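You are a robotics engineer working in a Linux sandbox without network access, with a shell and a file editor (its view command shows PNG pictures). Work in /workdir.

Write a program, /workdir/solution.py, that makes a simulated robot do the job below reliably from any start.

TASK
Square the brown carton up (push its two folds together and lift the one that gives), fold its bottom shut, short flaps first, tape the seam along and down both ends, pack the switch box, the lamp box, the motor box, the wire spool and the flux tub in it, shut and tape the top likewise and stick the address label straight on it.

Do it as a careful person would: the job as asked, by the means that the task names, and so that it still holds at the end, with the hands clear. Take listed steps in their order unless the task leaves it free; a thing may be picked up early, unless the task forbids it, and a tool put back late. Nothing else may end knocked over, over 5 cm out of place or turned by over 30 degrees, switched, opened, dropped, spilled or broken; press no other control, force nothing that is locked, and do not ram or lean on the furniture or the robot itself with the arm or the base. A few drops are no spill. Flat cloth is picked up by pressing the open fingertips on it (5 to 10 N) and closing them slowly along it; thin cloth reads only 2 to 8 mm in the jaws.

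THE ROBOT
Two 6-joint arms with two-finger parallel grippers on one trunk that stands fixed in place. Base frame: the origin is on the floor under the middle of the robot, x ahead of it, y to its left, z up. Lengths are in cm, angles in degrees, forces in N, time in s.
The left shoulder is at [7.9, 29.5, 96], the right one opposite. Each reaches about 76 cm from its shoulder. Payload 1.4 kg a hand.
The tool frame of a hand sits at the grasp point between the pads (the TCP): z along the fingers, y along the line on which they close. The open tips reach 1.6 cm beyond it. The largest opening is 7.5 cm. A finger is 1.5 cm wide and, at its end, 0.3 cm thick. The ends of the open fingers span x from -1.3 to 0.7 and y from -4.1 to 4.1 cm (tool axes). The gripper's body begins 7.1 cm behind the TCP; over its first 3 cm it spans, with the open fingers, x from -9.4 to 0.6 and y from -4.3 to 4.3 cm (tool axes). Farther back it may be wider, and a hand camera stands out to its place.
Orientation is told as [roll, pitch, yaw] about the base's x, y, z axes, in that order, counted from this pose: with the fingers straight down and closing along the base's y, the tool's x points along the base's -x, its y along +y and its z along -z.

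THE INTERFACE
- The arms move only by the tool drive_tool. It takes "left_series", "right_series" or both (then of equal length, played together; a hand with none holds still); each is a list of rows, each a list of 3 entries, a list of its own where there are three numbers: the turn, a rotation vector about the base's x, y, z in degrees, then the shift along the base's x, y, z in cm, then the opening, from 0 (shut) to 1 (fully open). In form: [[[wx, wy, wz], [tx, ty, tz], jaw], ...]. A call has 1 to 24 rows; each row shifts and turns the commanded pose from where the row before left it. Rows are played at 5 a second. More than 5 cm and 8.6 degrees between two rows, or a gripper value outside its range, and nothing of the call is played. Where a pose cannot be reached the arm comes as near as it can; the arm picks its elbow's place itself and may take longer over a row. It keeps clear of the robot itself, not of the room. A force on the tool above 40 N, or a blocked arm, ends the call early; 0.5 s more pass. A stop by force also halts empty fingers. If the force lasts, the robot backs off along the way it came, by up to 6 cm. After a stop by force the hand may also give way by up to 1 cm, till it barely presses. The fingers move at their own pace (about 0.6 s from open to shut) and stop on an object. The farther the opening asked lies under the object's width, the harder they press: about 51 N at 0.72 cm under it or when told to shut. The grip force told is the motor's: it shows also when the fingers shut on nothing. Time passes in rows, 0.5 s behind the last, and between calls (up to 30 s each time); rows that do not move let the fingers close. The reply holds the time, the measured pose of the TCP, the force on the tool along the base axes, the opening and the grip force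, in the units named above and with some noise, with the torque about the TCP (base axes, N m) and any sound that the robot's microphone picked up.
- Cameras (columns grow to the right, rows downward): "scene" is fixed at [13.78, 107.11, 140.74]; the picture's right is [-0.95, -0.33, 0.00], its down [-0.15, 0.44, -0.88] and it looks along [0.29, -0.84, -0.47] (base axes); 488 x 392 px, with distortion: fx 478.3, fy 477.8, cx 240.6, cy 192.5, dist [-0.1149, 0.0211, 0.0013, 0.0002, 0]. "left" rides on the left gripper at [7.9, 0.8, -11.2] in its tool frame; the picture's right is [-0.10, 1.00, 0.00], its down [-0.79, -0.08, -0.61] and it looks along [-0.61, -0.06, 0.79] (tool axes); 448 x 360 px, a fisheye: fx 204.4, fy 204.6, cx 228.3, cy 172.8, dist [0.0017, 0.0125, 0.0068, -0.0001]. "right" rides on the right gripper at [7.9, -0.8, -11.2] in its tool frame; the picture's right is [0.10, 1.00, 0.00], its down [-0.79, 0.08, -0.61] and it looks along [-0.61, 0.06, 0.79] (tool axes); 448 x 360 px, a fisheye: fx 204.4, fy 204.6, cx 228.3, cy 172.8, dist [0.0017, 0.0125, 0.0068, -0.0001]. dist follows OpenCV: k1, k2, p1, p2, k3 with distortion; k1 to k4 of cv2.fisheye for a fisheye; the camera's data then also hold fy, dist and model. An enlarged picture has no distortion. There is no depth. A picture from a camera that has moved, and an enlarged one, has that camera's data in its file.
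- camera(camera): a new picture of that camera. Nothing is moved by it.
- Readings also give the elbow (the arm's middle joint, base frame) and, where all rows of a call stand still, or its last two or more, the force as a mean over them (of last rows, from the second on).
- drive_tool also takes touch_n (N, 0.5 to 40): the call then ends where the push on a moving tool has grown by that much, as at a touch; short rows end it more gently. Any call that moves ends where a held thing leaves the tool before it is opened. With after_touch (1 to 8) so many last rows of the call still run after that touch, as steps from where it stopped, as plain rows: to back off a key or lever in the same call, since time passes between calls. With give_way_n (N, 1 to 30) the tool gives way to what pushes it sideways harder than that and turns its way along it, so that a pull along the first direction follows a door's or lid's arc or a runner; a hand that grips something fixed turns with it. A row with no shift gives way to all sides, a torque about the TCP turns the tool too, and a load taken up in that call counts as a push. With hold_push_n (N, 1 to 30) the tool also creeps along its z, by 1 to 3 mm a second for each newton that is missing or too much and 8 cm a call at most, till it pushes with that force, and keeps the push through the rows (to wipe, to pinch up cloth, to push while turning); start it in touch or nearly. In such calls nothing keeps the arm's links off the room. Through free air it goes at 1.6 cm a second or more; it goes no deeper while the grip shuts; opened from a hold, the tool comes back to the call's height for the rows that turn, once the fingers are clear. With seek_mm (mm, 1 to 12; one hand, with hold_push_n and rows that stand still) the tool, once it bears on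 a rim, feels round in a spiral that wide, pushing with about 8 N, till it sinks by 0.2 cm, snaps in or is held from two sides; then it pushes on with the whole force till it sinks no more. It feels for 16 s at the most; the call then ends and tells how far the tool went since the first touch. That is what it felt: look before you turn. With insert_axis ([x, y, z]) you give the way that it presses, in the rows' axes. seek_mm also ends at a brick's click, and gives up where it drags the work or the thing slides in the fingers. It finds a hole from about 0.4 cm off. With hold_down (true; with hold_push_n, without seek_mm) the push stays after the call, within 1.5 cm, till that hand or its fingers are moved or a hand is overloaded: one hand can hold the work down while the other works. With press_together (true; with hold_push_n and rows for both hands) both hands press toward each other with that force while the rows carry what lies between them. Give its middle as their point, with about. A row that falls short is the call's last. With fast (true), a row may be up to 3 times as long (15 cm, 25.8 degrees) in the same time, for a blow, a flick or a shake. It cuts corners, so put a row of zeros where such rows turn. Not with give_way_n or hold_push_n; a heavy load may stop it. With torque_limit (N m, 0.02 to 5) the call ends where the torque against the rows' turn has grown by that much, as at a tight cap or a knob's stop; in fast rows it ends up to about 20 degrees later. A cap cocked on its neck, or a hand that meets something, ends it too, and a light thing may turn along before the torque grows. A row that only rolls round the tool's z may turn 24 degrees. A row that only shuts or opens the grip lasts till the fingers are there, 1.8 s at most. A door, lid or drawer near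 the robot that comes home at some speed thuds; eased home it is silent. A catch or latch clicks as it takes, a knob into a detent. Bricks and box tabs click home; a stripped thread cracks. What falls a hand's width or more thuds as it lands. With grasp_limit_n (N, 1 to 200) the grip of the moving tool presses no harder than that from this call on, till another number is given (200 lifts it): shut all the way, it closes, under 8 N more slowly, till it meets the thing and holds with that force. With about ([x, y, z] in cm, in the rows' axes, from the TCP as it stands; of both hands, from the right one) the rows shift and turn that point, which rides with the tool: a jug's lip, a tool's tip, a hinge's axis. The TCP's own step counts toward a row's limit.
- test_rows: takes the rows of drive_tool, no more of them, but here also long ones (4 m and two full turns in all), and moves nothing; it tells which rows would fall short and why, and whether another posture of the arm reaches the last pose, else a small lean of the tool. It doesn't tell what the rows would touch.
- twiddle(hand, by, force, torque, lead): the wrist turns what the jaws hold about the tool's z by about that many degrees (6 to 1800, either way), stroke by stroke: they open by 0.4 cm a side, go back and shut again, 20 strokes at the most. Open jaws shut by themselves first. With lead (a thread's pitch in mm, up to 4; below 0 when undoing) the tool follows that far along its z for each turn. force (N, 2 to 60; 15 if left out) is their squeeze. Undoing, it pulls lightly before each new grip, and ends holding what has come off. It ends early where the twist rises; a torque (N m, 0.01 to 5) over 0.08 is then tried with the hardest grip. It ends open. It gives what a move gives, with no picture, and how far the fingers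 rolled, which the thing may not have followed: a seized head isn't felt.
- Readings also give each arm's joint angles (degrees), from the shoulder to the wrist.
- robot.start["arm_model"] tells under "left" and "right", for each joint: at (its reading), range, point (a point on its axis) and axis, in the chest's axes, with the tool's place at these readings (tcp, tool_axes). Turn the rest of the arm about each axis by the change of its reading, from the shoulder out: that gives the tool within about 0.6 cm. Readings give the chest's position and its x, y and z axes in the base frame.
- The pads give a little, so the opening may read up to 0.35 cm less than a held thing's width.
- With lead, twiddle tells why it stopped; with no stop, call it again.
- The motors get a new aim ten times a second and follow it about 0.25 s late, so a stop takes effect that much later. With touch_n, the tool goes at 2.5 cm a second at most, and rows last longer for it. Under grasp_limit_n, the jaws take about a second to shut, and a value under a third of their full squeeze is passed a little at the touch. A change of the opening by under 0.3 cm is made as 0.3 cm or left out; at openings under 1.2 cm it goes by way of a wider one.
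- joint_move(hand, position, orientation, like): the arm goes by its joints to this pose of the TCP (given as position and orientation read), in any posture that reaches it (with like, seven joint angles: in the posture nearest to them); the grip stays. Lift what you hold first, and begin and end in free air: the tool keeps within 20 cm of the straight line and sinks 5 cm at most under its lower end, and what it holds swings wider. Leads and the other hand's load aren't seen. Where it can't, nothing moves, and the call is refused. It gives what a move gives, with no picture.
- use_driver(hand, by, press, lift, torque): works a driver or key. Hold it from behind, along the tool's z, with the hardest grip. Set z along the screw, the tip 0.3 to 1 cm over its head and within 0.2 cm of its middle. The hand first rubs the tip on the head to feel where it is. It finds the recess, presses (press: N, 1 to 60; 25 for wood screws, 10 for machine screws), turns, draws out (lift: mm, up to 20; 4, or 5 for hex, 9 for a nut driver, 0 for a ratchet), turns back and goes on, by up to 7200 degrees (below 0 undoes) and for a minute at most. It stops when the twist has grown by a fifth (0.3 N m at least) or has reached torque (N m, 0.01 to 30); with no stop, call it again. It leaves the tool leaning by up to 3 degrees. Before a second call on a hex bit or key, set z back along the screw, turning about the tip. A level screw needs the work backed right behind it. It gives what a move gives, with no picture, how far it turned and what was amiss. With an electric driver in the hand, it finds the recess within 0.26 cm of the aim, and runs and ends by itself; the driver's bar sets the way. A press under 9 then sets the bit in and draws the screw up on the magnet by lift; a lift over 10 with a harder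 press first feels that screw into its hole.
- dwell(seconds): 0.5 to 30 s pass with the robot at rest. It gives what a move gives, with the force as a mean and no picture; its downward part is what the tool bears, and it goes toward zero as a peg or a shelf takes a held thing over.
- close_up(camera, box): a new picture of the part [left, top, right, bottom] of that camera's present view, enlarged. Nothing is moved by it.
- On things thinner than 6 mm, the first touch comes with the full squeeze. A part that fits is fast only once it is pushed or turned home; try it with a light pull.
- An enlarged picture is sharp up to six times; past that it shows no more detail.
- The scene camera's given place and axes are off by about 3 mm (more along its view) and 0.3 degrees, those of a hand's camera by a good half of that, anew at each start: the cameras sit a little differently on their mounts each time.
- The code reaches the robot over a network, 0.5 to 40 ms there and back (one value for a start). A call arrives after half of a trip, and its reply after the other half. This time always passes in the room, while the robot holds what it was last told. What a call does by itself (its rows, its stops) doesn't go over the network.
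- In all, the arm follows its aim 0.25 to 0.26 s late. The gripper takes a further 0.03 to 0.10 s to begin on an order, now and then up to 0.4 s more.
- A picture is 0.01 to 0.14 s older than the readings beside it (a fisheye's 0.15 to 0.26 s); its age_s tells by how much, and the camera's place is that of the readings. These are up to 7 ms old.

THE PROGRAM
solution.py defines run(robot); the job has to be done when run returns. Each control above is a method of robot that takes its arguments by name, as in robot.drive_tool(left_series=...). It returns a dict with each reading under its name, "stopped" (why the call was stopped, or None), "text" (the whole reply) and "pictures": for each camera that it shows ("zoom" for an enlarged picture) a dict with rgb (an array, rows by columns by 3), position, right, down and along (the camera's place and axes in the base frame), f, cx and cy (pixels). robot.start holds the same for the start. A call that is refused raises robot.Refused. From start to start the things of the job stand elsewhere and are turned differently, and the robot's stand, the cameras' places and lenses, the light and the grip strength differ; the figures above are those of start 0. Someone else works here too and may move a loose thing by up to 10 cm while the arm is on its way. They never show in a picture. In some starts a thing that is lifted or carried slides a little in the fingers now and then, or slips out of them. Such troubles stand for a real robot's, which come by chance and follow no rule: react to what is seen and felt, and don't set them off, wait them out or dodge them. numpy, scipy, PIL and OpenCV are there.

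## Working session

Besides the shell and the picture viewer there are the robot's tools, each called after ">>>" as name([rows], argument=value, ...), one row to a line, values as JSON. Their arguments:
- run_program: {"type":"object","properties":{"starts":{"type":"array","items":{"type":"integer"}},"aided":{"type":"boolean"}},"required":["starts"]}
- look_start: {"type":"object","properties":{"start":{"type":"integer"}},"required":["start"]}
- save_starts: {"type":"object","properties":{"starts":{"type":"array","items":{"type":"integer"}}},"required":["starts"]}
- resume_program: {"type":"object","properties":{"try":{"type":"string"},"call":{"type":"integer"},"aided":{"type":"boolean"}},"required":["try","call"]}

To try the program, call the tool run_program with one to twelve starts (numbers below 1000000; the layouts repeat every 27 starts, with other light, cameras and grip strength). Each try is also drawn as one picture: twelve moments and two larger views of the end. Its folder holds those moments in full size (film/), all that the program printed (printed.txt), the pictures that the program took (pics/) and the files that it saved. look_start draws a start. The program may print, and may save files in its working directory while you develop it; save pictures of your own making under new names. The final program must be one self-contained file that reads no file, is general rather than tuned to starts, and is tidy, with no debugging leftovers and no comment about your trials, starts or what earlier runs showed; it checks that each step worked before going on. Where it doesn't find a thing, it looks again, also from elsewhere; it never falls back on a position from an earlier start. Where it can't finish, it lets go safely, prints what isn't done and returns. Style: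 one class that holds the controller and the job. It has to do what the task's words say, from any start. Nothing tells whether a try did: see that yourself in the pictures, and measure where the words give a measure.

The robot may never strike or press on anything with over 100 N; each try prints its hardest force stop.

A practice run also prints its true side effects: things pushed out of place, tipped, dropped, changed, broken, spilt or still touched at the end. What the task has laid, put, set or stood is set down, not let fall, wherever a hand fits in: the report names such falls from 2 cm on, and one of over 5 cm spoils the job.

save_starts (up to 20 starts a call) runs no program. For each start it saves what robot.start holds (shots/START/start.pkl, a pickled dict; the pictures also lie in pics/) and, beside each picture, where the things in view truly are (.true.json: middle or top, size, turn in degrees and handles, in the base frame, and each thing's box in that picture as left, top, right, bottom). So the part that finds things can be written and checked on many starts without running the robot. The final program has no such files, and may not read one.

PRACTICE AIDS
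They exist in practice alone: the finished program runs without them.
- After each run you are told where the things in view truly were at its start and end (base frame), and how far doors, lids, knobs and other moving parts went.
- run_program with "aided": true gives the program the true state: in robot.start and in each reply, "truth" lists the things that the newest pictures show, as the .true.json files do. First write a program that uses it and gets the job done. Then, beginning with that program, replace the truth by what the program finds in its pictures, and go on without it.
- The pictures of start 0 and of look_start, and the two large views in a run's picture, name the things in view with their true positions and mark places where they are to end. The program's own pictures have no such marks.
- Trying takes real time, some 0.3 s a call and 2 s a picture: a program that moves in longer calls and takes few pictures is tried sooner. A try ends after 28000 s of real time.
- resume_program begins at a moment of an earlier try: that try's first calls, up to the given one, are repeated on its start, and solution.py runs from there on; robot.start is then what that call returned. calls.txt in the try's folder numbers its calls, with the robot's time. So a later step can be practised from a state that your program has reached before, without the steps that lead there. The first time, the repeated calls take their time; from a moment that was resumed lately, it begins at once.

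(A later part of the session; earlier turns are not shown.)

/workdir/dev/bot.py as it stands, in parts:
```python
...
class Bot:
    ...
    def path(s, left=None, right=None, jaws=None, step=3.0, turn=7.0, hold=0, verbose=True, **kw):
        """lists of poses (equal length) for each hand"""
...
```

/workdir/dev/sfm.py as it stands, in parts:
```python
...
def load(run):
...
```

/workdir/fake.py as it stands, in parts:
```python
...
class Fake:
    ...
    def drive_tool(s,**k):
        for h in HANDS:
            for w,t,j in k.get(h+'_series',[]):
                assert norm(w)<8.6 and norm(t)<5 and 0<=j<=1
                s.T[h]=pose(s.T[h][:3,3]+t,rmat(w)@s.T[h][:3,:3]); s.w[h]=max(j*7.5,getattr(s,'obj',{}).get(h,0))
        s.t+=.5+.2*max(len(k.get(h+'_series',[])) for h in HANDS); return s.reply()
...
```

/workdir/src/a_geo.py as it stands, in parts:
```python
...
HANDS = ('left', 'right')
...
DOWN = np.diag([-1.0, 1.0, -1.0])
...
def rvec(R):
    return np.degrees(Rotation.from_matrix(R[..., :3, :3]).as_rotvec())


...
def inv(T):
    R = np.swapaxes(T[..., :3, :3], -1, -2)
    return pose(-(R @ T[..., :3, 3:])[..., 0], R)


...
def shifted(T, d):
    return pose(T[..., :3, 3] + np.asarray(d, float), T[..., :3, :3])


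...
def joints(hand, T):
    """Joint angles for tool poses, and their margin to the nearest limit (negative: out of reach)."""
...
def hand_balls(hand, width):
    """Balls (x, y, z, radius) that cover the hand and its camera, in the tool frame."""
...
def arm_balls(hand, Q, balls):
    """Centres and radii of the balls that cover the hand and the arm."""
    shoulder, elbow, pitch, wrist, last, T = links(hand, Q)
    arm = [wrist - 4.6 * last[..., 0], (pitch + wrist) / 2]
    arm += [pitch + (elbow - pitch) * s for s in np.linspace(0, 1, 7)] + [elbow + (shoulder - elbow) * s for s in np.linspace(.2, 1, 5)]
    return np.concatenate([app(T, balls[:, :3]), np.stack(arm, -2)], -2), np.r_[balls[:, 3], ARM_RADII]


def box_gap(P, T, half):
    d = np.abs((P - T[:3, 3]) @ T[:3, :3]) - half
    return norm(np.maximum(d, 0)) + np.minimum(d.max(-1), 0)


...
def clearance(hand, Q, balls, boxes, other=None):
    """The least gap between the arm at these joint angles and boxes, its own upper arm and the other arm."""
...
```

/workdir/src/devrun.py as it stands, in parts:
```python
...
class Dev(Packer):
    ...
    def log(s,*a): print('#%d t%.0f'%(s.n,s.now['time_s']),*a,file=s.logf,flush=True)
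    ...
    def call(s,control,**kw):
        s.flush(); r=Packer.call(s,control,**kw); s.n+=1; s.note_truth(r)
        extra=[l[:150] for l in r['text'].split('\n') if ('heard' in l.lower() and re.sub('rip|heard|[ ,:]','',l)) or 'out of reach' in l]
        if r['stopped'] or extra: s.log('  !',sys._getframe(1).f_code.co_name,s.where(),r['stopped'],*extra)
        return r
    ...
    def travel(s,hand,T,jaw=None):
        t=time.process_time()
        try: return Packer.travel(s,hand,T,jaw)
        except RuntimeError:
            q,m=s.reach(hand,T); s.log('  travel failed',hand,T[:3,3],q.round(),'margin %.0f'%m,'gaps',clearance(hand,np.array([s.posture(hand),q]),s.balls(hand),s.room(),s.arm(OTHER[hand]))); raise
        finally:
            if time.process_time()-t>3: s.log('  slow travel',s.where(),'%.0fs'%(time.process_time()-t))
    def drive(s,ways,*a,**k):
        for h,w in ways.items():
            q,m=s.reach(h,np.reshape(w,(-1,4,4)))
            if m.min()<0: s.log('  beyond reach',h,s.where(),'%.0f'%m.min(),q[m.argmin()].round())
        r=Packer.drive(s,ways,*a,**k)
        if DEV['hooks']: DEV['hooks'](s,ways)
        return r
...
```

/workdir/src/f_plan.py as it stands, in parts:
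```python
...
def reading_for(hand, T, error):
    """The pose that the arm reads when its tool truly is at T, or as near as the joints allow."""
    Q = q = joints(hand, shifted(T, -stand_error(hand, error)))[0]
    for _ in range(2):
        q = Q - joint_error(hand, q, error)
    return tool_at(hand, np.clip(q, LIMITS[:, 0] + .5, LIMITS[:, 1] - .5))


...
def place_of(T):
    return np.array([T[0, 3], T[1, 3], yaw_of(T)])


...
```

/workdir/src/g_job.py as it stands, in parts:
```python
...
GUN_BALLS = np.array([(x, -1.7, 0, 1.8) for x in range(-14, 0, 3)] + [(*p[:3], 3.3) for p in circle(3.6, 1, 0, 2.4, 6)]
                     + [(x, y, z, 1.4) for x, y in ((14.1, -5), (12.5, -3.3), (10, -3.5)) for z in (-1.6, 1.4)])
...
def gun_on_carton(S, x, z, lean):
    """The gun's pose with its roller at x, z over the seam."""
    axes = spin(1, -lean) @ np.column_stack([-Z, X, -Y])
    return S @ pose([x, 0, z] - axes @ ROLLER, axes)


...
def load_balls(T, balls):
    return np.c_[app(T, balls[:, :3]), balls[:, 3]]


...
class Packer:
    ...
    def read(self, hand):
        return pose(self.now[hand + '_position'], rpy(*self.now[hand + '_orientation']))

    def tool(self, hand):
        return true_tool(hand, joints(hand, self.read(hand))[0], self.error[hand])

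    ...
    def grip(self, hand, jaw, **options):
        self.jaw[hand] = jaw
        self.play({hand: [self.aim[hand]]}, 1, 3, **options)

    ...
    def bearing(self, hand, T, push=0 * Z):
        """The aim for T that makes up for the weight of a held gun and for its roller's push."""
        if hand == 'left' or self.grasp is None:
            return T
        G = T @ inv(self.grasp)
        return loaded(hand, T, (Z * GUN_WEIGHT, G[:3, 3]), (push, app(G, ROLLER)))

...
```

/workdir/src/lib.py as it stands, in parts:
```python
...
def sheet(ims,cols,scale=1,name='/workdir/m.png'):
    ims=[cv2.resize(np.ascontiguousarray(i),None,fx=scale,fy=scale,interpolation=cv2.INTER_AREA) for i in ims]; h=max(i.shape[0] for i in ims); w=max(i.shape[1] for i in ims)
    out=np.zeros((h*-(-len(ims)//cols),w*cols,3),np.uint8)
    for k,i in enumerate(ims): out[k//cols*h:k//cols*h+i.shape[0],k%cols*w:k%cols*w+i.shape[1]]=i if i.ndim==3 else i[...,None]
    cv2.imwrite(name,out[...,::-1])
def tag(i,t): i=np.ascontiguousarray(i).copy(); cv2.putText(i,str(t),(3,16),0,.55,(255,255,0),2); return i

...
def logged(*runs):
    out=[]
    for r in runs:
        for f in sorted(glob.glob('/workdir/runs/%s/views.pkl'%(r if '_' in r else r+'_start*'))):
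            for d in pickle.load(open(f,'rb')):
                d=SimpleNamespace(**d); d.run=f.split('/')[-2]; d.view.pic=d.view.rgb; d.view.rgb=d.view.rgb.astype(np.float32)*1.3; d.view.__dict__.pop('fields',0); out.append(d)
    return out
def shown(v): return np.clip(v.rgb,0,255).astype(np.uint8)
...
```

```bash
cd /workdir; cat src/f_plan.py | sed -n 1,60p; sed -n '/^def hand_balls/,$p' src/a_geo.py; cat > solution.py <<'E'
import sys; sys.path.insert(0,'/workdir/src')
from devrun import *
def run(robot):
    d=Dev(robot); v=[v for v in logged('099_start27') if v.n==312][0]
    d.box,d.grasp,d.places=v.box,v.grasp,v.places; d.load['right']=load_balls(inv(d.grasp),GUN_BALLS); d.aim={h:d.read(h) for h in HANDS}; d.jaw['right']=0
    d.aim['right']=reading_for('right',d.bearing('right',d.tool('right')),d.error['right'])
    old=d.play
    def play(goals,step,rest=0,**k):
        way=goals['right']
        for i in range(0,len(way),3):
            old({'right':way[i:i+3]},step)
            g=d.fresh.get('blue tape gun',{})
            d.log(i,len(way),joints('right',way[min(i+2,len(way)-1)])[0].round(),np.round(d.now['right_joint angles']),d.tool('right')[:3,3].round(),(d.read('right')-d.aim['right'])[:3,3].round(1),np.round(d.now['right_contact_force']),g.get('centre'),g.get('tilt'))
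    d.play=play
    try: d.travel('right', gun_on_carton(rim(d.box), 14.5, -5, -20) @ d.grasp)
    except RuntimeError as e: d.log(e)
E
```

```text
# ---------------------------------------------------------------- finding ways

JOINT_LEVERS = np.array([.7, .7, .5, .35, .3, .15])


def reading_for(hand, T, error):
    """The pose that the arm reads when its tool truly is at T, or as near as the joints allow."""
    Q = q = joints(hand, shifted(T, -stand_error(hand, error)))[0]
    for _ in range(2):
        q = Q - joint_error(hand, q, error)
    return tool_at(hand, np.clip(q, LIMITS[:, 0] + .5, LIMITS[:, 1] - .5))


def between(a, b, step):
    return np.linspace(a, b, int(norm((b - a) * JOINT_LEVERS) / step) + 2)[1:]


def route(start, goal, gap, room):
    """Joint angles that lead from start to goal with this much room, less only near the ends; or None."""
    ends = np.array([start, goal])
    tight = np.minimum(gap(ends), room) - .25

    def free(Q):
        return gap(Q) >= np.minimum((tight + .15 * norm((Q[:, None] - ends) * JOINT_LEVERS)).min(1), room)

    def clear(a, b):
        Q = between(a, b, 1)
        return free(Q[::-4]).all() and free(Q).all()

    if clear(start, goal):
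        return [start, goal]
    rng = np.random.default_rng(0)
    for count in (300, 800):
        along = start + (goal - start) * np.clip(rng.uniform(-.6, 1.6, (count, 1)), 0, 1)
        nodes = np.clip(along + rng.normal(size=(count, 6)) * rng.uniform(2, 30, (count, 1)), LIMITS[:, 0] + 7, LIMITS[:, 1] - 7)
        nodes = np.vstack([ends, nodes[free(nodes)]])
        cost, tried = norm((nodes[:, None] - nodes) * JOINT_LEVERS) ** 1.6 + 5, {}
        for _ in range(count // 2):
            before = dijkstra(cost, indices=1, return_predecessors=True)[1]
            way = [0]
            while way[-1] > 1 or len(way) == 1:
                way.append(before[way[-1]])
            if way[-1] < 0:
                break
            for leg in zip(way, way[1:]):
                if leg not in tried:
                    tried[leg] = clear(*nodes[list(leg)])
                if not tried[leg]:
                    cost[leg] = cost[leg[::-1]] = 0
            if all(tried[leg] for leg in zip(way, way[1:])):
                short = [0]
                while short[-1] < len(way) - 1:
                    short.append(next(k for k in range(len(way) - 1, 0, -1) if k == short[-1] + 1 or clear(nodes[way[short[-1]]], nodes[way[k]])))
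                return [nodes[way[k]] for k in short]
    return None


def cramping(T, blocks, boxes, room):
def hand_balls(hand, width):
    """Balls (x, y, z, radius) that cover the hand and its camera, in the tool frame."""
    x, z, r = FINGER.T
    fingers = [np.c_[x, s * (width / 2 + .8 * r), z, r] for s in (-1, 1)]
    palm = [(x, y, -7.5, 1.35) for x in (-8.3, -5.7, -3.1, -.6) for y in (-3.15, 0, 3.15)]
    motor = [(-4.4, 0, z, 3) for z in (-10.5, -13.5, -16.6)]
    camera = [(x, .5 * SIDE[hand], -12, .8) for x in (.5, 2.3, 4.1, 5.9)] + [(8.6, .8 * SIDE[hand], -12, 1.8)]
    return np.vstack(fingers + [palm, motor, camera])


def arm_balls(hand, Q, balls):
    """Centres and radii of the balls that cover the hand and the arm."""
    shoulder, elbow, pitch, wrist, last, T = links(hand, Q)
    arm = [wrist - 4.6 * last[..., 0], (pitch + wrist) / 2]
    arm += [pitch + (elbow - pitch) * s for s in np.linspace(0, 1, 7)] + [elbow + (shoulder - elbow) * s for s in np.linspace(.2, 1, 5)]
    return np.concatenate([app(T, balls[:, :3]), np.stack(arm, -2)], -2), np.r_[balls[:, 3], ARM_RADII]


def box_gap(P, T, half):
    d = np.abs((P - T[:3, 3]) @ T[:3, :3]) - half
    return norm(np.maximum(d, 0)) + np.minimum(d.max(-1), 0)


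def ball_gap(P, r, O, ro):
    squares = (P * P).sum(-1)[..., None] + (O * O).sum(-1)[..., None, :] - 2 * P @ np.swapaxes(O, -1, -2)
    return (np.sqrt(np.maximum(squares, 0)) - r[:, None] - ro).min((-1, -2))


def clearance(hand, Q, balls, boxes, other=None):
    """The least gap between the arm at these joint angles and boxes, its own upper arm and the other arm."""
    P, r = arm_balls(hand, Q, balls)
    n = len(balls)
    gap = ball_gap(P[..., :n, :], r[:n], P[..., -5:, :], r[-5:]) + 1
    for T, half in boxes:
        gap = np.minimum(gap, (box_gap(P, T, half) - r).min(-1))
    if other is not None:
        gap = np.minimum(gap, ball_gap(P, r, *other) - 1)
    return gap
```

>>> resume_program(try="099_start27", call=312, aided=true)

```text
start 27: the program ran to its end; ended at 643 s after 14 calls; force stops 0; side effects: parcel gun is still touched; picture: runs/103_start27/film.png
truly, at the start (base frame, cm): brown carton middle [52.1, 1.3, 74.2], turned -116.0 degrees; switch box middle [52.9, 26.2, 75.6], turned -85.0 degrees; brown carton inside top [47.6, 3.5, 81.8], turned -116.0 degrees; lamp box middle [61.2, 30.3, 75.7], turned 4.0 degrees; motor box middle [61.0, 22.7, 76.1], turned -1.0 degrees; wire spool middle [45.2, 29.8, 75.8], turned 92.0 degrees; flux tub middle [45.8, 21.8, 76.3], turned -88.0 degrees; address label middle [52.0, -51.2, 81.5], turned -97.0 degrees; brown carton back bottom flap middle [37.0, -8.0, 75.1], turned to 0.0 degrees (shut 90.0, open 0.0); brown carton right bottom flap middle [36.0, -10.9, 74.4], turned to -0.0 degrees (shut 90.0, open 0.0); brown carton back wall middle [45.4, -12.2, 75.1], turned to 178.0 degrees (shut 90.0, open 0.0); brown carton front bottom flap middle [43.7, 5.4, 74.2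], turned to 0.0 degrees (shut 90.0, open 0.0); brown carton left bottom flap middle [45.4, 8.0, 74.8], turned to 0.0 degrees (shut 90.0, open 0.0); brown carton back top flap middle [53.8, -16.3, 75.1], turned to 0.0 degrees (shut 90.0, open 0.0); brown carton left wall middle [53.4, 4.0, 74.8], turned to 2.0 degrees (shut 90.0, open 0.0); brown carton front top flap middle [60.5, -2.9, 74.2], turned to 0.0 degrees (shut 90.0, open 0.0)
truly, at the end (base frame, cm): brown carton middle [39.3, -9.5, 87.1], turned -29.0 degrees; switch box middle [52.9, 26.2, 75.6], turned -85.0 degrees; brown carton inside top [43.1, -2.8, 92.1], turned -29.0 degrees; lamp box middle [61.2, 30.3, 75.7], turned 4.0 degrees; motor box middle [61.0, 22.7, 76.1], turned -1.0 degrees; wire spool middle [45.2, 29.8, 75.8], turned 92.0 degrees; flux tub middle [45.8, 21.8, 76.3], turned -88.0 degrees; address label middle [52.0, -51.2, 81.5], turned -97.0 degrees; blue tape gun middle [64.5, -15.1, 99.9], turned 149.0 degrees; brown carton right bottom flap middle [49.3, -6.2, 92.3], turned to 90.8 degrees (shut 90.0, open 0.0); brown carton right wall middle [52.6, -8.1, 87.1], turned to 88.1 degrees (shut 90.0, open 0.0); brown carton back bottom flap middle [45.4, 0.4, 92.7], turned to 90.0 degrees (shut 90.0, open 0.0); brown carton front bottom flap middle [41.2, -6.1, 92.7], turned to 90.3 degrees (shut 90.0, open 0.0); brown carton back wall middle [47.2, 3.7, 87.1], turned to 91.9 degrees (shut 90.0, open 0.0); carton leaflet middle [87.7, -8.1, 87.3], turned -95.0 degrees; brown carton left bottom flap middle [37.2, 0.4, 92.3], turned to 90.0 degrees (shut 90.0, open 0.0)
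truly, parts that move: brown carton back bottom flap turns from 90 (shut) to 0 (open) degrees: 0 at the start, 0 to 90.3 on the way, 90 at the end; brown carton right bottom flap turns from 90 (shut) to 0 (open) degrees: -0 at the start, -0 to 91.1 on the way, 90.8 at the end; brown carton back wall turns from 90 (shut) to 0 (open) degrees: 178 at the start, 91.7 to 178 on the way, 91.9 at the end; brown carton front bottom flap turns from 90 (shut) to 0 (open) degrees: 0 at the start, 0 to 90.4 on the way, 90.3 at the end; brown carton left bottom flap turns from 90 (shut) to 0 (open) degrees: 0 at the start, 0 to 90.4 on the way, 90 at the end; brown carton back top flap turns from 90 (shut) to 0 (open) degrees: 0 at the start, -1.5 to 2.1 on the way, -0.4 at the end; brown carton left wall turns from 90 (shut) to 0 (open) degrees: 2 at the start, 2 to 88.3 on the way, 88.1 at the end; brown carton front top flap turns from 90 (shut) to 0 (open) degrees: 0 at the start, 0 to 1.4 on the way, 1 at the end
```

```bash
cd /workdir; cut -c1-220 runs/103_start27/log.txt
```

```text
#0 t627 resume (np.float64(214.49307375589518), '/workdir/runs/094_start27/state_06.pkl')
#1 t628 0 42 [-16.  16. 113.  36.  95. -97.] [-16.  17.   0. 114.  37.  93. -98.] [ 41. -45.  86.] [-1.   0.8 -1.6] [-0. -1. -5.] [41.9, -49.5, 86.7] 7
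#2 t629 3 42 [-14.  13. 107.  35.  92. -88.] [-14.  15.   0. 108.  37.  90. -88.] [ 45. -43.  90.] [-1.1  0.9 -2.1] [-1. -0. -4.] [45.3, -48.3, 91.0] 17
#3 t630 6 42 [-13.  13. 103.  30.  88. -82.] [-13.  14.   0. 104.  33.  86. -81.] [ 49. -43.  93.] [-1.2  0.6 -2.3] [ 7. -1. -2.] [48.5, -47.4, 93.2] 27
#4 t632 9 42 [-12.  13.  99.  26.  84. -75.] [-12.  14.   0. 100.  29.  83. -74.] [ 52. -41.  96.] [-1.3  0.6 -2.9] [-5.  1. -6.] [51.4, -46.3, 95.6] 36
#5 t633 12 42 [-11.  13.  95.  21.  81. -68.] [-11.  14.   0.  96.  24.  80. -66.] [ 55. -40.  99.] [-1.2  0.4 -3.3] [-2.  0. -7.] [54.3, -44.9, 98.3] 45
#6 t634 15 42 [ -9.  13.  91.  16.  77. -61.] [-10.  14.   0.  92.  20.  76. -60.] [ 58. -38. 102.] [-1.   0.2 -3.8] [ 6. -1. -2.] [57.1, -43.0, 101.3] 53
#7 t635 18 42 [ -8.  12.  87.  12.  74. -54.] [ -8.  15.   0.  87.  16.  74. -52.] [ 61. -36. 106.] [-0.6  0.4 -4.2] [ 1. -1. -2.] [59.6, -40.9, 104.6] 62
#8 t636 21 42 [ -7.  12.  83.   7.  70. -47.] [ -7.  15.   0.  83.  13.  71. -46.] [ 62. -34. 110.] [-0.2  0.2 -4.6] [-1.  0. -6.] [61.5, -38.8, 108.2] 70
#9 t638 24 42 [ -6.  12.  79.   3.  67. -40.] [ -6.  15.   0.  80.   9.  68. -39.] [ 63. -32. 114.] [ 0.2  0.1 -5.4] [-8. -0. -9.] [63.0, -36.5, 111.7] 77
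#10 t639 27 42 [ -5.  12.  75.  -2.  64. -33.] [ -5.  15.   0.  76.   5.  65. -32.] [ 64. -30. 119.] [ 0.7 -0.2 -5.5] [-2.  0. -7.] [64.1, -34.1, 115.7] 85
#11 t640 30 42 [ -3.  19.  75.  -9.  54. -19.] [ -4.  21.   0.  75.  -2.  54. -18.] [ 66. -25. 116.] [ 0.6 -0.3 -5.3] [-7.  0. -7.] [66.3, -28.1, 112.3] 88
#12 t641 33 42 [ -2.  25.  75. -14.  45.  -7.] [-2. 27.  0. 75. -8. 46. -7.] [ 67. -21. 112.] [ 0.5 -0.1 -4.4] [-10.   0.  -8.] [66.9, -22.8, 108.0] 89
#13 t642 36 42 [ -1.  32.  75. -20.  35.   4.] [ -1.  33.   0.  76. -14.  36.   4.] [ 66. -17. 108.] [ 0.2 -0.2 -3.8] [ 3.  1. -2.] [65.9, -18.3, 103.4] 90
#14 t643 39 42 [  1.  37.  75. -24.  28.  14.] [  1.  39.   0.  75. -19.  29.  13.] [ 65. -14. 105.] [ 0.4 -0.2 -3. ] [-7.  1. -4.] [64.5, -15.1, 99.9] 90
```

```bash
cd /workdir; grep -h "blocked" runs/*/log.txt runs/*/printed.txt | grep -o "stopped in row [0-9]* ([a-z]* hand): the arm was blocked" | sort | uniq -c; grep -h -B1 -A1 "  ! .*blocked" runs/094_start35/log.txt | cut -c1-200; sed -n '/^def loaded/,/^$/p' src/a_geo.py; grep -n "STIFF\|^LIMITS" -A1 src/a_geo.py | head; sed -n '/== 17/,/seat/p' runs/099_start31/log.txt | cut -c1-200; sed -n '/== 20/,$p' runs/099_start28/log.txt | cut -c1-330
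```

```text
      3 stopped in row 13 (right hand): the arm was blocked
      4 stopped in row 2 (left hand): the arm was blocked
      9 stopped in row 24 (right hand): the arm was blocked
      1 stopped in row 3 (left hand): the arm was blocked
      3 stopped in row 4 (right hand): the arm was blocked
#402 t818   seat run_tape turn 0.6 [-4.6 -1.8 -0.6] true axis [ 0.1 -0.1 -0.2]
#403 t824   ! play attempt/tape/run_tape/travel stopped in row 24 (right hand): the arm was blocked; the commanded pose is now the measured one
#403 t824   travel failed right [ 65.97 -10.3  104.18] [ 5. 51. 54. -3. 29.  9.] margin 15 gaps [5.5 1.2]
--
#491 t998   seat run_tape turn 0.2 [-4.3 -1.9 -0.6] true axis [ 0.1 -0.1 -0.1]
#492 t1004   ! play attempt/tape/run_tape/travel stopped in row 24 (right hand): the arm was blocked; the commanded pose is now the measured one
#492 t1004   travel failed right [ 66.58 -10.85 103.96] [ 4. 54. 51. -4. 27. 10.] margin 13 gaps [5.5  0.52]
--
#678 t1365   roll (-12.1, -5.6, 36) [-10.9   0.3  -4.8] box [ 0.2 -0.8  1.1] gun off [-0.9 -0.2 -0.6]
#679 t1367   ! play attempt/tape/run_tape/roll stopped in row 4 (right hand): the arm was blocked; the commanded pose is now the measured one
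#679 t1367 TROUBLE ep, rest) |     ~~~~~~~~~^^^^^^^^^^^^^^^^^^^^^^^^^^^^^^^^^^^^^^^^^^^^^^^^^^^^^^^^^^^^^^^^^^^^^^^^^^^^^^^^^^^^^^^^^^^^^^^^^^^^^^^^^^^^^^^^^^^^^^^^^^^^^^^^^ |   File "/workdir/src/g_j
def loaded(hand, T, *loads):
    """The aim at which the soft arm rests at T while it exerts these (force, point) loads."""
    q = joints(hand, T)[0]
    return tool_at(hand, q + np.degrees(sum(moments(hand, q, force, at) for force, at in loads) / STIFFNESS))

120:LIMITS = np.array([[-148, 173], [-88, 118], [2, 175], [-88, 88], [2, 178], [-118, 118]], float)
121-UPPER, FORE, LINK, BEND = 26.4, 25.22, 7.41, 13.75
--
124:STIFFNESS = np.array([80, 80, 80, 10, 10, 10.])
125-
--
188:    return tool_at(hand, q + np.degrees(sum(moments(hand, q, force, at) for force, at in loads) / STIFFNESS))
189-
#442 t894 == 17 taping the top real 1632 cpu 138
#445 t906   found tape gun [ 30.  -36.  -67.1] off [ 0.1 -0.1 -0. ] -0.1 1.33
#449 t913   ! play attempt/tape/run_tape/take_gun/grip stopped in row 1 (right hand): the force on the tool passed its limit at 40 N (the readings are from after the stop); the commanded pose is now t
#449 t913 TROUBLE aim[hand]]}, 1, 3, **options) |     ~~~~~~~~~^^^^^^^^^^^^^^^^^^^^^^^^^^^^^^^^^^^^^^^^^^^ |   File "/workdir/src/g_job.py", line 172, in play |     raise RuntimeError('an arm was stop
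#460 t934   carton [ 43   1 -35  -3  93  92  51  50]  off [-0.1  0.2  0.2  0.5] [-2  1  1  0] sc 0.95 ev 244/243
#463 t947   found tape gun [ 30.1 -36.  -66.9] off [-0.  -0.3 -0. ] 0.1 1.31
#471 t966   seat run_tape turn -0.3 [-4.7 -1.8 -0.7] true axis [-0.1  0.1 -0.3]
#545 t1128 == 20 putting the gun back real 2082 cpu 164
#557 t1156   carton [ 44   3 -32  -3  92  94  90  90]  off [ 0.2 -0.   0.4  0.5] [-2 -4  0  0] sc 0.69 ev 168/167
#560 t1166   found tape gun [ 39.2 -37.3 -75. ] off [ 0.2  0.2 -0.1] -0.0 1.23
#568 t1182   seat put_gun_back turn 1.7 [-7.4 -1.7 -0.4] true axis [-0.4 -0.1 -0. ]
#570 t1186   seat put_gun_back turn -5.3 [-7.2 -1.7  0.3] true axis [-0.2 -0.2  1.4]
#572 t1190   ! play attempt/put_gun_back/put_gun/grip None right hand out of reach, approached as far as the arm can: row 1 (row 1: the arm can't take that pose from this posture; short by 0.0 cm and 4.0 degre
#573 t1191 == 21 taking the hands away real 2176 cpu 176
#575 t1195 == done real 2180 cpu 176
```

```bash
cd /workdir; cat > solution.py <<'E'
import sys; sys.path.insert(0,'/workdir/src')
from devrun import *
def run(robot):
    f=open('log.txt','w')
    def show(r): print({k:r[k] for k in r if k.startswith('right')},r['text'][:600].split('time_s')[0],file=f)
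    show(robot.start)
    print(robot.test_rows(right_series=[[[0,0,0],[0,0,0],.8]]*2)['text'][:500],file=f)
    show(robot.drive_tool(right_series=[[[0,0,0],[0,0,0],.8]]*4))
    show(robot.drive_tool(right_series=[[[0,0,0],[0,0,0],.8]]*4))
E
```

```text
(no output)
```

>>> resume_program(try="099_start27", call=320)

```text
start 27: the program ran to its end; ended at 649 s after 3 calls; force stops 0; side effects: none; picture: runs/104_start27/film.png
truly, at the start (base frame, cm): brown carton middle [52.1, 1.3, 74.2], turned -116.0 degrees; switch box middle [52.9, 26.2, 75.6], turned -85.0 degrees; brown carton inside top [47.6, 3.5, 81.8], turned -116.0 degrees; lamp box middle [61.2, 30.3, 75.7], turned 4.0 degrees; motor box middle [61.0, 22.7, 76.1], turned -1.0 degrees; wire spool middle [45.2, 29.8, 75.8], turned 92.0 degrees; flux tub middle [45.8, 21.8, 76.3], turned -88.0 degrees; address label middle [52.0, -51.2, 81.5], turned -97.0 degrees; brown carton back bottom flap middle [37.0, -8.0, 75.1], turned to 0.0 degrees (shut 90.0, open 0.0); brown carton right bottom flap middle [36.0, -10.9, 74.4], turned to -0.0 degrees (shut 90.0, open 0.0); brown carton back wall middle [45.4, -12.2, 75.1], turned to 178.0 degrees (shut 90.0, open 0.0); brown carton front bottom flap middle [43.7, 5.4, 74.2], turned to 0.0 degrees (shut 90.0, open 0.0); brown carton left bottom flap middle [45.4, 8.0, 74.8], turned to 0.0 degrees (shut 90.0, open 0.0); brown carton back top flap middle [53.8, -16.3, 75.1], turned to 0.0 degrees (shut 90.0, open 0.0); brown carton left wall middle [53.4, 4.0, 74.8], turned to 2.0 degrees (shut 90.0, open 0.0); brown carton front top flap middle [60.5, -2.9, 74.2], turned to 0.0 degrees (shut 90.0, open 0.0)
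truly, at the end (base frame, cm): brown carton middle [39.3, -9.5, 87.1], turned -29.0 degrees; switch box middle [52.9, 26.2, 75.6], turned -85.0 degrees; brown carton inside top [43.1, -2.8, 92.1], turned -29.0 degrees; lamp box middle [61.2, 30.3, 75.7], turned 4.0 degrees; motor box middle [61.0, 22.7, 76.1], turned -1.0 degrees; wire spool middle [45.2, 29.8, 75.8], turned 92.0 degrees; flux tub middle [45.8, 21.8, 76.3], turned -88.0 degrees; address label middle [52.0, -51.2, 81.5], turned -97.0 degrees; blue tape gun middle [43.2, -50.1, 76.9], turned -106.0 degrees; label feeder middle [55.8, -51.7, 77.7], turned -97.0 degrees; brown carton right top flap middle [52.6, -8.1, 78.2], turned to -0.0 degrees (shut 90.0, open 0.0); brown carton right wall middle [52.6, -8.1, 87.1], turned to 88.1 degrees (shut 90.0, open 0.0); order tray middle [53.4, 26.2, 74.6], turned -88.0 degrees; brown carton front bottom flap middle [41.2, -6.1, 92.7], turned to 90.3 degrees (shut 90.0, open 0.0); brown carton left wall middle [34.0, 2.3, 87.1], turned to 88.1 degrees (shut 90.0, open 0.0); brown carton left bottom flap middle [37.2, 0.4, 92.3], turned to 90.0 degrees (shut 90.0, open 0.0)
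truly, parts that move: brown carton back bottom flap turns from 90 (shut) to 0 (open) degrees: 0 at the start, 0 to 90 on the way, 90 at the end; brown carton right bottom flap turns from 90 (shut) to 0 (open) degrees: -0 at the start, -0 to 90.8 on the way, 90.8 at the end; brown carton back wall turns from 90 (shut) to 0 (open) degrees: 178 at the start, 178 to 178 on the way, 178 at the end; brown carton front bottom flap turns from 90 (shut) to 0 (open) degrees: 0 at the start, 0 to 90.3 on the way, 90.3 at the end; brown carton left bottom flap turns from 90 (shut) to 0 (open) degrees: 0 at the start, 0 to 90 on the way, 90 at the end; brown carton back top flap turns from 90 (shut) to 0 (open) degrees: 0 at the start, 0 to 0 on the way, 0 at the end; brown carton left wall turns from 90 (shut) to 0 (open) degrees: 2 at the start, 2 to 88.1 on the way, 88.1 at the end; brown carton front top flap turns from 90 (shut) to 0 (open) degrees: 0 at the start, 0 to 0 on the way, 0 at the end
```

```bash
cd /workdir; cut -c1-900 runs/104_start27/log.txt
```

```text
{'right_position': [40.24, -48.58, 82.34], 'right_orientation': [-12.5, 5.6, 90.4], 'right_contact_force': [-4.5, 0.6, 9.1], 'right_wrist_torque': [-0.31, -0.6, -0.1], 'right_width': 2.2, 'right_gripper_force': 51.6, 'right_joint angles': [-22.4, 20.9, 0.0, 120.6, 24.8, 90.2, -113.4], 'right_elbow': [16.49, -34.31, 120.7], "right joints allow a turn about the tool's z of": [240.0, 0.0]} 
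every row is in reach
{'right_position': [39.99, -48.24, 82.05], 'right_orientation': [-12.1, 4.8, 90.2], 'right_contact_force': [-0.1, -0.4, -0.2], 'right_mean force': [0.76, -0.52, -0.37], 'right_wrist_torque': [0.09, 0.05, -0.01], 'right_width': 5.98, 'right_gripper_force': 0.0, 'right_joint angles': [-22.3, 21.0, 0.0, 120.9, 25.1, 89.8, -113.0], 'right_elbow': [16.61, -34.31, 120.71], 'right hand out of reach, approached as far as the arm can': "row 1 (row 1: the arm can't take that pose from this posture; short by 0.0 cm and 4.0 degrees)", "right joints allow a turn about the tool's z of": [240.0, 0.0]} 
{'right_position': [39.99, -48.25, 82.06], 'right_orientation': [-12.1, 4.8, 90.2], 'right_contact_force': [0.5, 0.3, 0.3], 'right_mean force': [0.09, 0.05, -0.21], 'right_wrist_torque': [0.08, 0.03, -0.02], 'right_width': 5.98, 'right_gripper_force': 0.1, 'right_joint angles': [-22.3, 21.0, 0.0, 120.9, 25.1, 89.8, -113.0], 'right_elbow': [16.61, -34.31, 120.71], "right joints allow a turn about the tool's z of": [240.0, 0.0]} 
```

```bash
cd /workdir; export OMP_NUM_THREADS=1; ls runs/104_start27/film | head -20; cat > t.py <<'E'
import sys; sys.path.insert(0,'src')
from lib import *
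V=logged('099_start27'); ims=[]
for n in (279,319):
    v=[v for v in V if v.n==n][0]; ims.append(tag(shown(v.view),n)); print(v.tool['right'][:3,3].round(1),v.truth.get('blue tape gun'))
f=sorted(glob.glob('runs/104_start27/film/*'))[0]; ims.append(cv2.imread(f)[...,::-1])
sheet(ims,3)
for s in (28,33):
    v=[v for v in logged('099_start%d'%s) if v.stage==20][-1]; ims.append(tag(shown(v.view),s)); print(v.tool['right'][:3,3].round(1),v.truth.get('blue tape gun'))
sheet(ims,3)
E
python t.py
```

```text
00_627s.png
01_627s.png
02_627s.png
03_627s.png
04_627s.png
05_627s.png
06_649s.png
07_649s.png
08_649s.png
09_649s.png
10_649s.png
11_649s.png
[ 38.1 -46.1  81.3] {'name': 'blue tape gun', 'centre': [39.7, -50.4, 81.7], 'size': [30.7, 12.5, 5.8], 'yaw': -91.0, 'tilt': 1, 'foot_top_z': [78.5, 84.9], 'handles': [[38.0, -41.0, 81.9]]}
[ 39.2 -46.5  84.7] {'name': 'blue tape gun', 'centre': [40.9, -51.1, 84.9], 'size': [30.7, 12.5, 5.8], 'yaw': -86.0, 'tilt': 6, 'foot_top_z': [80.4, 89.5], 'handles': [[38.5, -41.9, 85.5]]}
[ 45.  -21.2  81.7] {'name': 'blue tape gun', 'centre': [51.6, -18.2, 82.2], 'size': [30.7, 12.5, 5.8], 'yaw': 11.0, 'tilt': 2, 'foot_top_z': [78.6, 85.7], 'handles': [[42.8, -21.7, 82.5]]}
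[ 44.8 -28.4  81.9] {'name': 'blue tape gun', 'centre': [51.5, -26.5, 82.7], 'size': [30.7, 12.5, 5.8], 'yaw': 1.0, 'tilt': 2, 'foot_top_z': [79.3, 86.2], 'handles': [[42.2, -28.4, 82.5]]}
```

View /workdir/m.png

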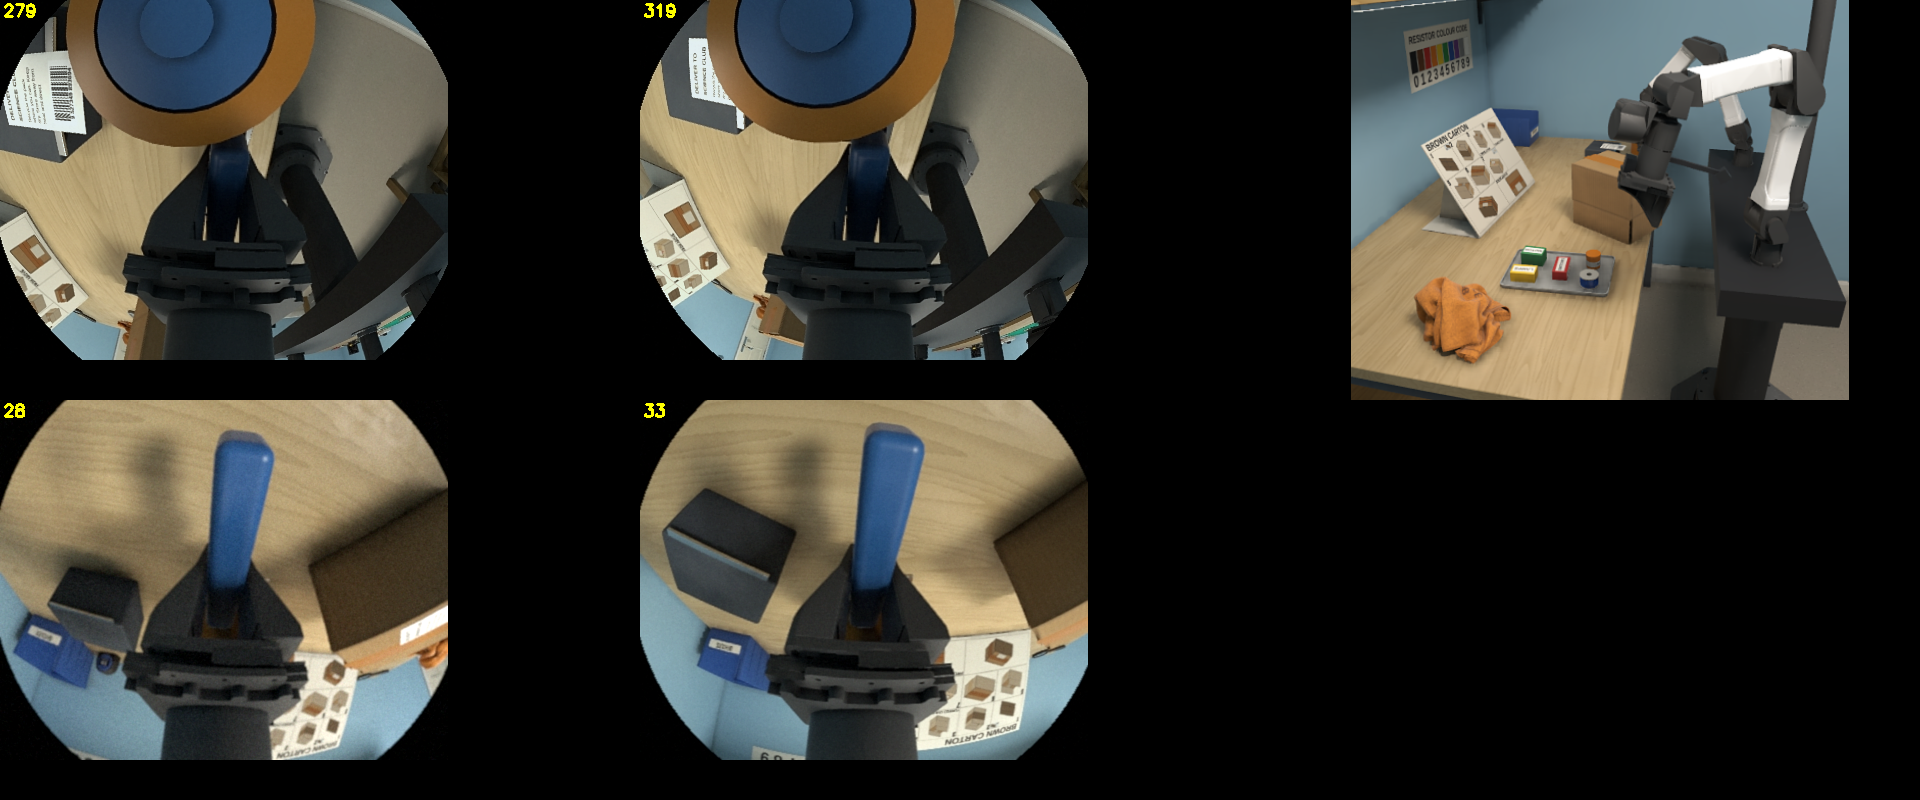

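```bash
cd /workdir; grep -n "^def rpy" -A4 src/a_geo.py; grep -n "^def " src/a_geo.py | cut -d' ' -f2 | cut -d'(' -f1 | tr '\n' ' '; cat > solution.py <<'E'
import sys; sys.path.insert(0,'/workdir/src')
from devrun import *
def run(robot):
    d=Dev(robot); v=[v for v in logged('099_start27') if v.n==312][0]
    d.box,d.grasp,d.places=v.box,v.grasp,v.places; d.load['right']=load_balls(inv(d.grasp),GUN_BALLS); d.aim={h:d.read(h) for h in HANDS}; d.jaw['right']=0
    d.aim['right']=reading_for('right',d.bearing('right',d.tool('right')),d.error['right'])
    def show(t,h='right'): d.log(t,'read',d.read(h)[:3,3],'read-aim',(d.read(h)-d.aim[h])[:3,3].round(2),rvec(d.read(h)@inv(d.aim[h])).round(1),d.now['text'].split('time_s')[0][:300])
    def sync(h):
        A=d.aim[h]; d.call('joint_move',hand=h,position=A[:3,3].tolist(),orientation=Rotation.from_matrix(A[:3,:3]@DOWN.T).as_euler('xyz',degrees=True).tolist(),like=d.now[h+'_joint angles'])
    show('start'); T=d.tool('right')
    sync('right'); show('sync')
    d.grip('right',0); show('still')
    d.drive({'right':d.bearing('right',shifted(T,3*Z))}); show('up')
    d.drive({'right':d.bearing('right',shifted(T,1*Z))}); show('down')
    d.aim['right']=shifted(d.aim['right'],3*Z); show('fake')
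    sync('right'); show('sync')
    d.grip('right',0); show('still')
    d.drive({'right':d.bearing('right',shifted(T,6*Z))}); show('up')
    d.drive({'right':d.bearing('right',shifted(T,3*Z))}); show('down')
    h='left'; show('left',h); T=d.tool(h)
    sync(h); show('sync',h)
    d.aim[h]=shifted(d.aim[h],3*Z); sync(h); show('sync +3',h)
    for z in (6,3): d.drive({h:shifted(T,z*Z)}); show(z,h)
E
```

```text
44:def rpy(roll, pitch, yaw):
45-    return spin(2, yaw) @ spin(1, pitch) @ spin(0, roll) @ DOWN
46-
47-
48-def rmat(vector):
norm unit spin rpy rmat rvec pose turn flat inv app shifted blend yaw_of wrap zy zx grid span foot links tool_at joints moments own_weight tip_pose loaded hand_balls arm_balls box_gap ball_gap clearance 
```

>>> resume_program(try="099_start27", call=312)

```text
start 27: the program ran to its end; ended at 637 s after 12 calls; force stops 0; side effects: parcel gun is still touched; picture: runs/105_start27/film.png
truly, at the start (base frame, cm): brown carton middle [52.1, 1.3, 74.2], turned -116.0 degrees; switch box middle [52.9, 26.2, 75.6], turned -85.0 degrees; brown carton inside top [47.6, 3.5, 81.8], turned -116.0 degrees; lamp box middle [61.2, 30.3, 75.7], turned 4.0 degrees; motor box middle [61.0, 22.7, 76.1], turned -1.0 degrees; wire spool middle [45.2, 29.8, 75.8], turned 92.0 degrees; flux tub middle [45.8, 21.8, 76.3], turned -88.0 degrees; address label middle [52.0, -51.2, 81.5], turned -97.0 degrees; brown carton back bottom flap middle [37.0, -8.0, 75.1], turned to 0.0 degrees (shut 90.0, open 0.0); brown carton right bottom flap middle [36.0, -10.9, 74.4], turned to -0.0 degrees (shut 90.0, open 0.0); brown carton back wall middle [45.4, -12.2, 75.1], turned to 178.0 degrees (shut 90.0, open 0.0); brown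 carton front bottom flap middle [43.7, 5.4, 74.2], turned to 0.0 degrees (shut 90.0, open 0.0); brown carton left bottom flap middle [45.4, 8.0, 74.8], turned to 0.0 degrees (shut 90.0, open 0.0); brown carton back top flap middle [53.8, -16.3, 75.1], turned to 0.0 degrees (shut 90.0, open 0.0); brown carton left wall middle [53.4, 4.0, 74.8], turned to 2.0 degrees (shut 90.0, open 0.0); brown carton front top flap middle [60.5, -2.9, 74.2], turned to 0.0 degrees (shut 90.0, open 0.0)
truly, at the end (base frame, cm): brown carton middle [39.3, -9.5, 87.1], turned -29.0 degrees; switch box middle [52.9, 26.2, 75.6], turned -85.0 degrees; brown carton inside top [43.1, -2.8, 92.1], turned -29.0 degrees; lamp box middle [61.2, 30.3, 75.7], turned 4.0 degrees; motor box middle [61.0, 22.7, 76.1], turned -1.0 degrees; wire spool middle [45.2, 29.8, 75.8], turned 92.0 degrees; flux tub middle [45.8, 21.8, 76.3], turned -88.0 degrees; address label middle [52.0, -51.2, 81.5], turned -97.0 degrees; blue tape gun middle [39.3, -50.0, 85.1], turned -91.0 degrees; label feeder middle [55.8, -51.7, 77.7], turned -97.0 degrees; order tray middle [53.4, 26.2, 74.6], turned -88.0 degrees; brown carton right wall middle [52.6, -8.1, 87.1], turned to 88.1 degrees (shut 90.0, open 0.0); brown carton front bottom flap middle [41.2, -6.1, 92.7], turned to 90.3 degrees (shut 90.0, open 0.0); brown carton right top flap middle [52.6, -8.1, 78.2], turned to -0.0 degrees (shut 90.0, open 0.0); brown carton right bottom flap middle [49.3, -6.2, 92.3], turned to 90.8 degrees (shut 90.0, open 0.0); brown carton left wall middle [34.0, 2.3, 87.1], turned to 88.1 degrees (shut 90.0, open 0.0)
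truly, parts that move: brown carton back bottom flap turns from 90 (shut) to 0 (open) degrees: 0 at the start, 0 to 0 on the way, 0 at the end; brown carton right bottom flap turns from 90 (shut) to 0 (open) degrees: -0 at the start, -0 to 90.8 on the way, 90.8 at the end; brown carton back wall turns from 90 (shut) to 0 (open) degrees: 178 at the start, 178 to 178 on the way, 178 at the end; brown carton front bottom flap turns from 90 (shut) to 0 (open) degrees: 0 at the start, 0 to 90.3 on the way, 90.3 at the end; brown carton left bottom flap turns from 90 (shut) to 0 (open) degrees: 0 at the start, 0 to 0 on the way, 0 at the end; brown carton back top flap turns from 90 (shut) to 0 (open) degrees: 0 at the start, 0 to 0 on the way, 0 at the end; brown carton left wall turns from 90 (shut) to 0 (open) degrees: 2 at the start, 2 to 88.1 on the way, 88.1 at the end; brown carton front top flap turns from 90 (shut) to 0 (open) degrees: 0 at the start, 0 to 0 on the way, 0 at the end
```

```bash
cd /workdir; cut -c1-300 runs/105_start27/log.txt | grep -v '^$'
```

```text
#0 t627 resume (np.float64(214.45961552857864), '/workdir/runs/094_start27/state_06.pkl')
#0 t627 start read [ 37.5  -46.28  81.68] read-aim [-0.98  1.02 -1.39] [3.3 2.3 0.3] taken
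#1 t628 sync read [ 37.49 -46.26  81.63] read-aim [-0.99  1.04 -1.44] [3.3 2.2 0.4] 
#2 t629 still read [ 37.49 -46.26  81.63] read-aim [-0.99  1.04 -1.44] [3.3 2.2 0.4] 
#3 t630 up read [ 37.46 -46.25  84.6 ] read-aim [-0.94  1.03 -1.52] [3.3 2.4 0.3] 
#4 t631 down read [ 37.59 -46.34  83.19] read-aim [-0.87  0.96 -0.9 ] [3.1 1.8 0.4] 
#4 t631 fake read [ 37.59 -46.34  83.19] read-aim [-0.87  0.96 -3.9 ] [3.1 1.8 0.4] 
#5 t631 sync read [ 37.46 -46.21  85.52] read-aim [-1.    1.09 -1.57] [3.3 2.4 0.4] 
#6 t633 still read [ 37.44 -46.23  85.5 ] read-aim [-1.02  1.07 -1.59] [3.3 2.4 0.3] 
#7 t633 up read [ 37.32 -46.11  87.75] read-aim [-0.98  1.14 -1.42] [3.3 2.4 0.4] 
#8 t634 down read [ 37.5  -46.24  84.88] read-aim [-0.9   1.04 -1.24] [3.3 2.1 0.3] 
#8 t634 left read [29.81 41.65 99.14] read-aim [-0.01  0.01  0.  ] [0. 0. 0.] 
#9 t635 sync read [29.81 41.62 99.13] read-aim [-0.01 -0.02 -0.01] [0. 0. 0.] 
#10 t636 sync +3 read [ 29.82  41.62 102.13] read-aim [ 0.   -0.02 -0.01] [ 0.1 -0.2  0. ] 
#11 t637 6 read [ 29.97  41.59 105.05] read-aim [ 0.26 -0.01 -0.07] [ 0.  -0.2 -0. ] 
#12 t637 3 read [ 29.98  41.41 102.08] read-aim [ 0.22 -0.22 -0.05] [-0.1  0.2 -0. ] 
```

```bash
cd /workdir; export OMP_NUM_THREADS=1; grep -n "^BODY" -B2 -A3 src/*.py | cut -c1-260; grep -h spots runs/099_start*/log.txt; grep -h "would meet" runs/09*/log.txt | cut -c1-200 | head; cat > t.py <<'E'
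import sys; sys.path.insert(0,'src')
from lib import *
for n in (27,28,29,30,31,32,33,35):
    st=pickle.load(open('runs/099_start%d/state_02.pkl'%n,'rb'))['state']; T=st['gun_spot']@GUN_MIDDLE@TAPING_GRASP
    Rd=reading_for('right',T,st['error']['right']); q=joints('right',Rd)[0]; P,r=arm_balls('right',q,hand_balls('right',6))
    g=np.array([box_gap(P,B,h)-r for B,h in BODY]); k=np.unravel_index(g.argmin(),g.shape)
    print(n,place_of(st['gun_spot']),q.round(),'gap %.1f'%g.min(),k[0],k[1]-len(r),P[k[1]].round(1),'self %.1f'%clearance('right',q,hand_balls('right',6),[]))
E
python t.py; sed -n '445,450p' runs/099_start31/calls.txt
```

```text
src/a_geo.py-195-                   (-.5, -5.3, 1.2), (-3.3, -5.3, 1.2), (-6, -5.3, 1.2), (-9, -6.2, 1.2)])
src/a_geo.py-196-ARM_RADII = np.array([3.6, 3.3, 3.6] + [3.3] * 5 + [4.8] + [3.6] * 4 + [4.5])
src/a_geo.py:197:BODY = [(pose([1, 0, 83]), np.array([13.5, 48, 3])), (pose([-7, 0, 120]), np.array([3, 3, 40]))]
src/a_geo.py-198-BENCH = (pose([70, 0, TABLE - 4]), np.array([52, 100, 4]))
src/a_geo.py-199-
src/a_geo.py-200-
#60 t80   spots [ 45.5 -14.  -90. ] [ 43.9  -3.  -35. ] [ 39.9 -51.  -90. ] edge 32.400000000000006
#60 t81   spots [ 45.5   0.  -90. ] [ 43.   0. -35.] [ 39.6 -37.5 -75. ] edge 27.6
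#60 t80   spots [ 45.5   6.  -90. ] [ 43.   0. -35.] [  34.8  -42.  -105. ] edge 22.8
#60 t81   spots [ 45.5   0.  -90. ] [ 43.   0. -35.] [ 36.6 -46.5 -90. ] edge 27.6
#60 t80   spots [ 45.5  -8.  -90. ] [ 43.   0. -35.] [ 29.9 -36.  -67.5] edge 22.4
#60 t81   spots [ 45.5  -9.  -90. ] [ 43.   0. -35.] [  34.8  -46.5 -105. ] edge 22.8
#60 t80   spots [ 45.5  -4.  -90. ] [ 43.   0. -35.] [ 33.6 -34.5 -67.5] edge 27.6
#60 t81   spots [ 43.5   2.  -90. ] [ 41.   0. -35.] [ 26.6 -45.  -90. ] edge 17.6
#207 t417   ! play attempt/tape/run_tape/take_gun/arrive None right hand out of reach, approached as far as the arm can: row 3 (row 3: the arm would meet the robot's body; short by 1.3 cm and 0.0 degr
#439 t905   ! play attempt/tape/run_tape/take_gun/arrive None right hand out of reach, approached as far as the arm can: row 5 (row 5: the arm would meet the robot's body; short by 0.3 cm and 0.0 degr
27 [ 39.9 -51.  -90. ] [ -20.   30.  122.   22.   95. -107.] gap 5.5 0 -1 [  7.9 -30.7  96. ] self 22.8
28 [ 39.6 -37.5 -75. ] [   5.   29.  126.   27.   96. -102.] gap 5.5 0 -1 [  8.  -29.8  96. ] self 21.0
29 [  34.8  -42.  -105. ] [ -2.  30. 124.  31.  96. -78.] gap 5.5 0 -1 [  8.  -30.1  96. ] self 21.3
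30 [ 36.6 -46.5 -90. ] [ -13.   25.  132.   19.   96. -100.] gap 5.5 0 -1 [  8.  -30.4  96. ] self 20.3
31 [ 29.9 -36.  -67.5] [   8.   12.  155.   12.   93. -103.] gap 3.8 0 -35 [ 19.5 -25.1  81.1] self 10.9
32 [  34.8  -46.5 -105. ] [-13.  25. 131.  20.  93. -89.] gap 5.5 0 -1 [  7.9 -30.5  96. ] self 20.7
33 [ 33.6 -34.5 -67.5] [  12.   18.  145.   18.   96. -101.] gap 5.5 0 -1 [  8.  -29.6  96. ] self 14.9
35 [ 26.6 -45.  -90. ] [ -14.    8.  158.    8.   96. -106.] gap 4.5 0 -35 [ 20.2 -31.3  81.4] self 9.9
445 905.8 s camera
446 909.2 s drive_tool
447 909.2 s camera
448 912.0 s drive_tool
449 912.8 s drive_tool
450 914.3 s drive_tool
```

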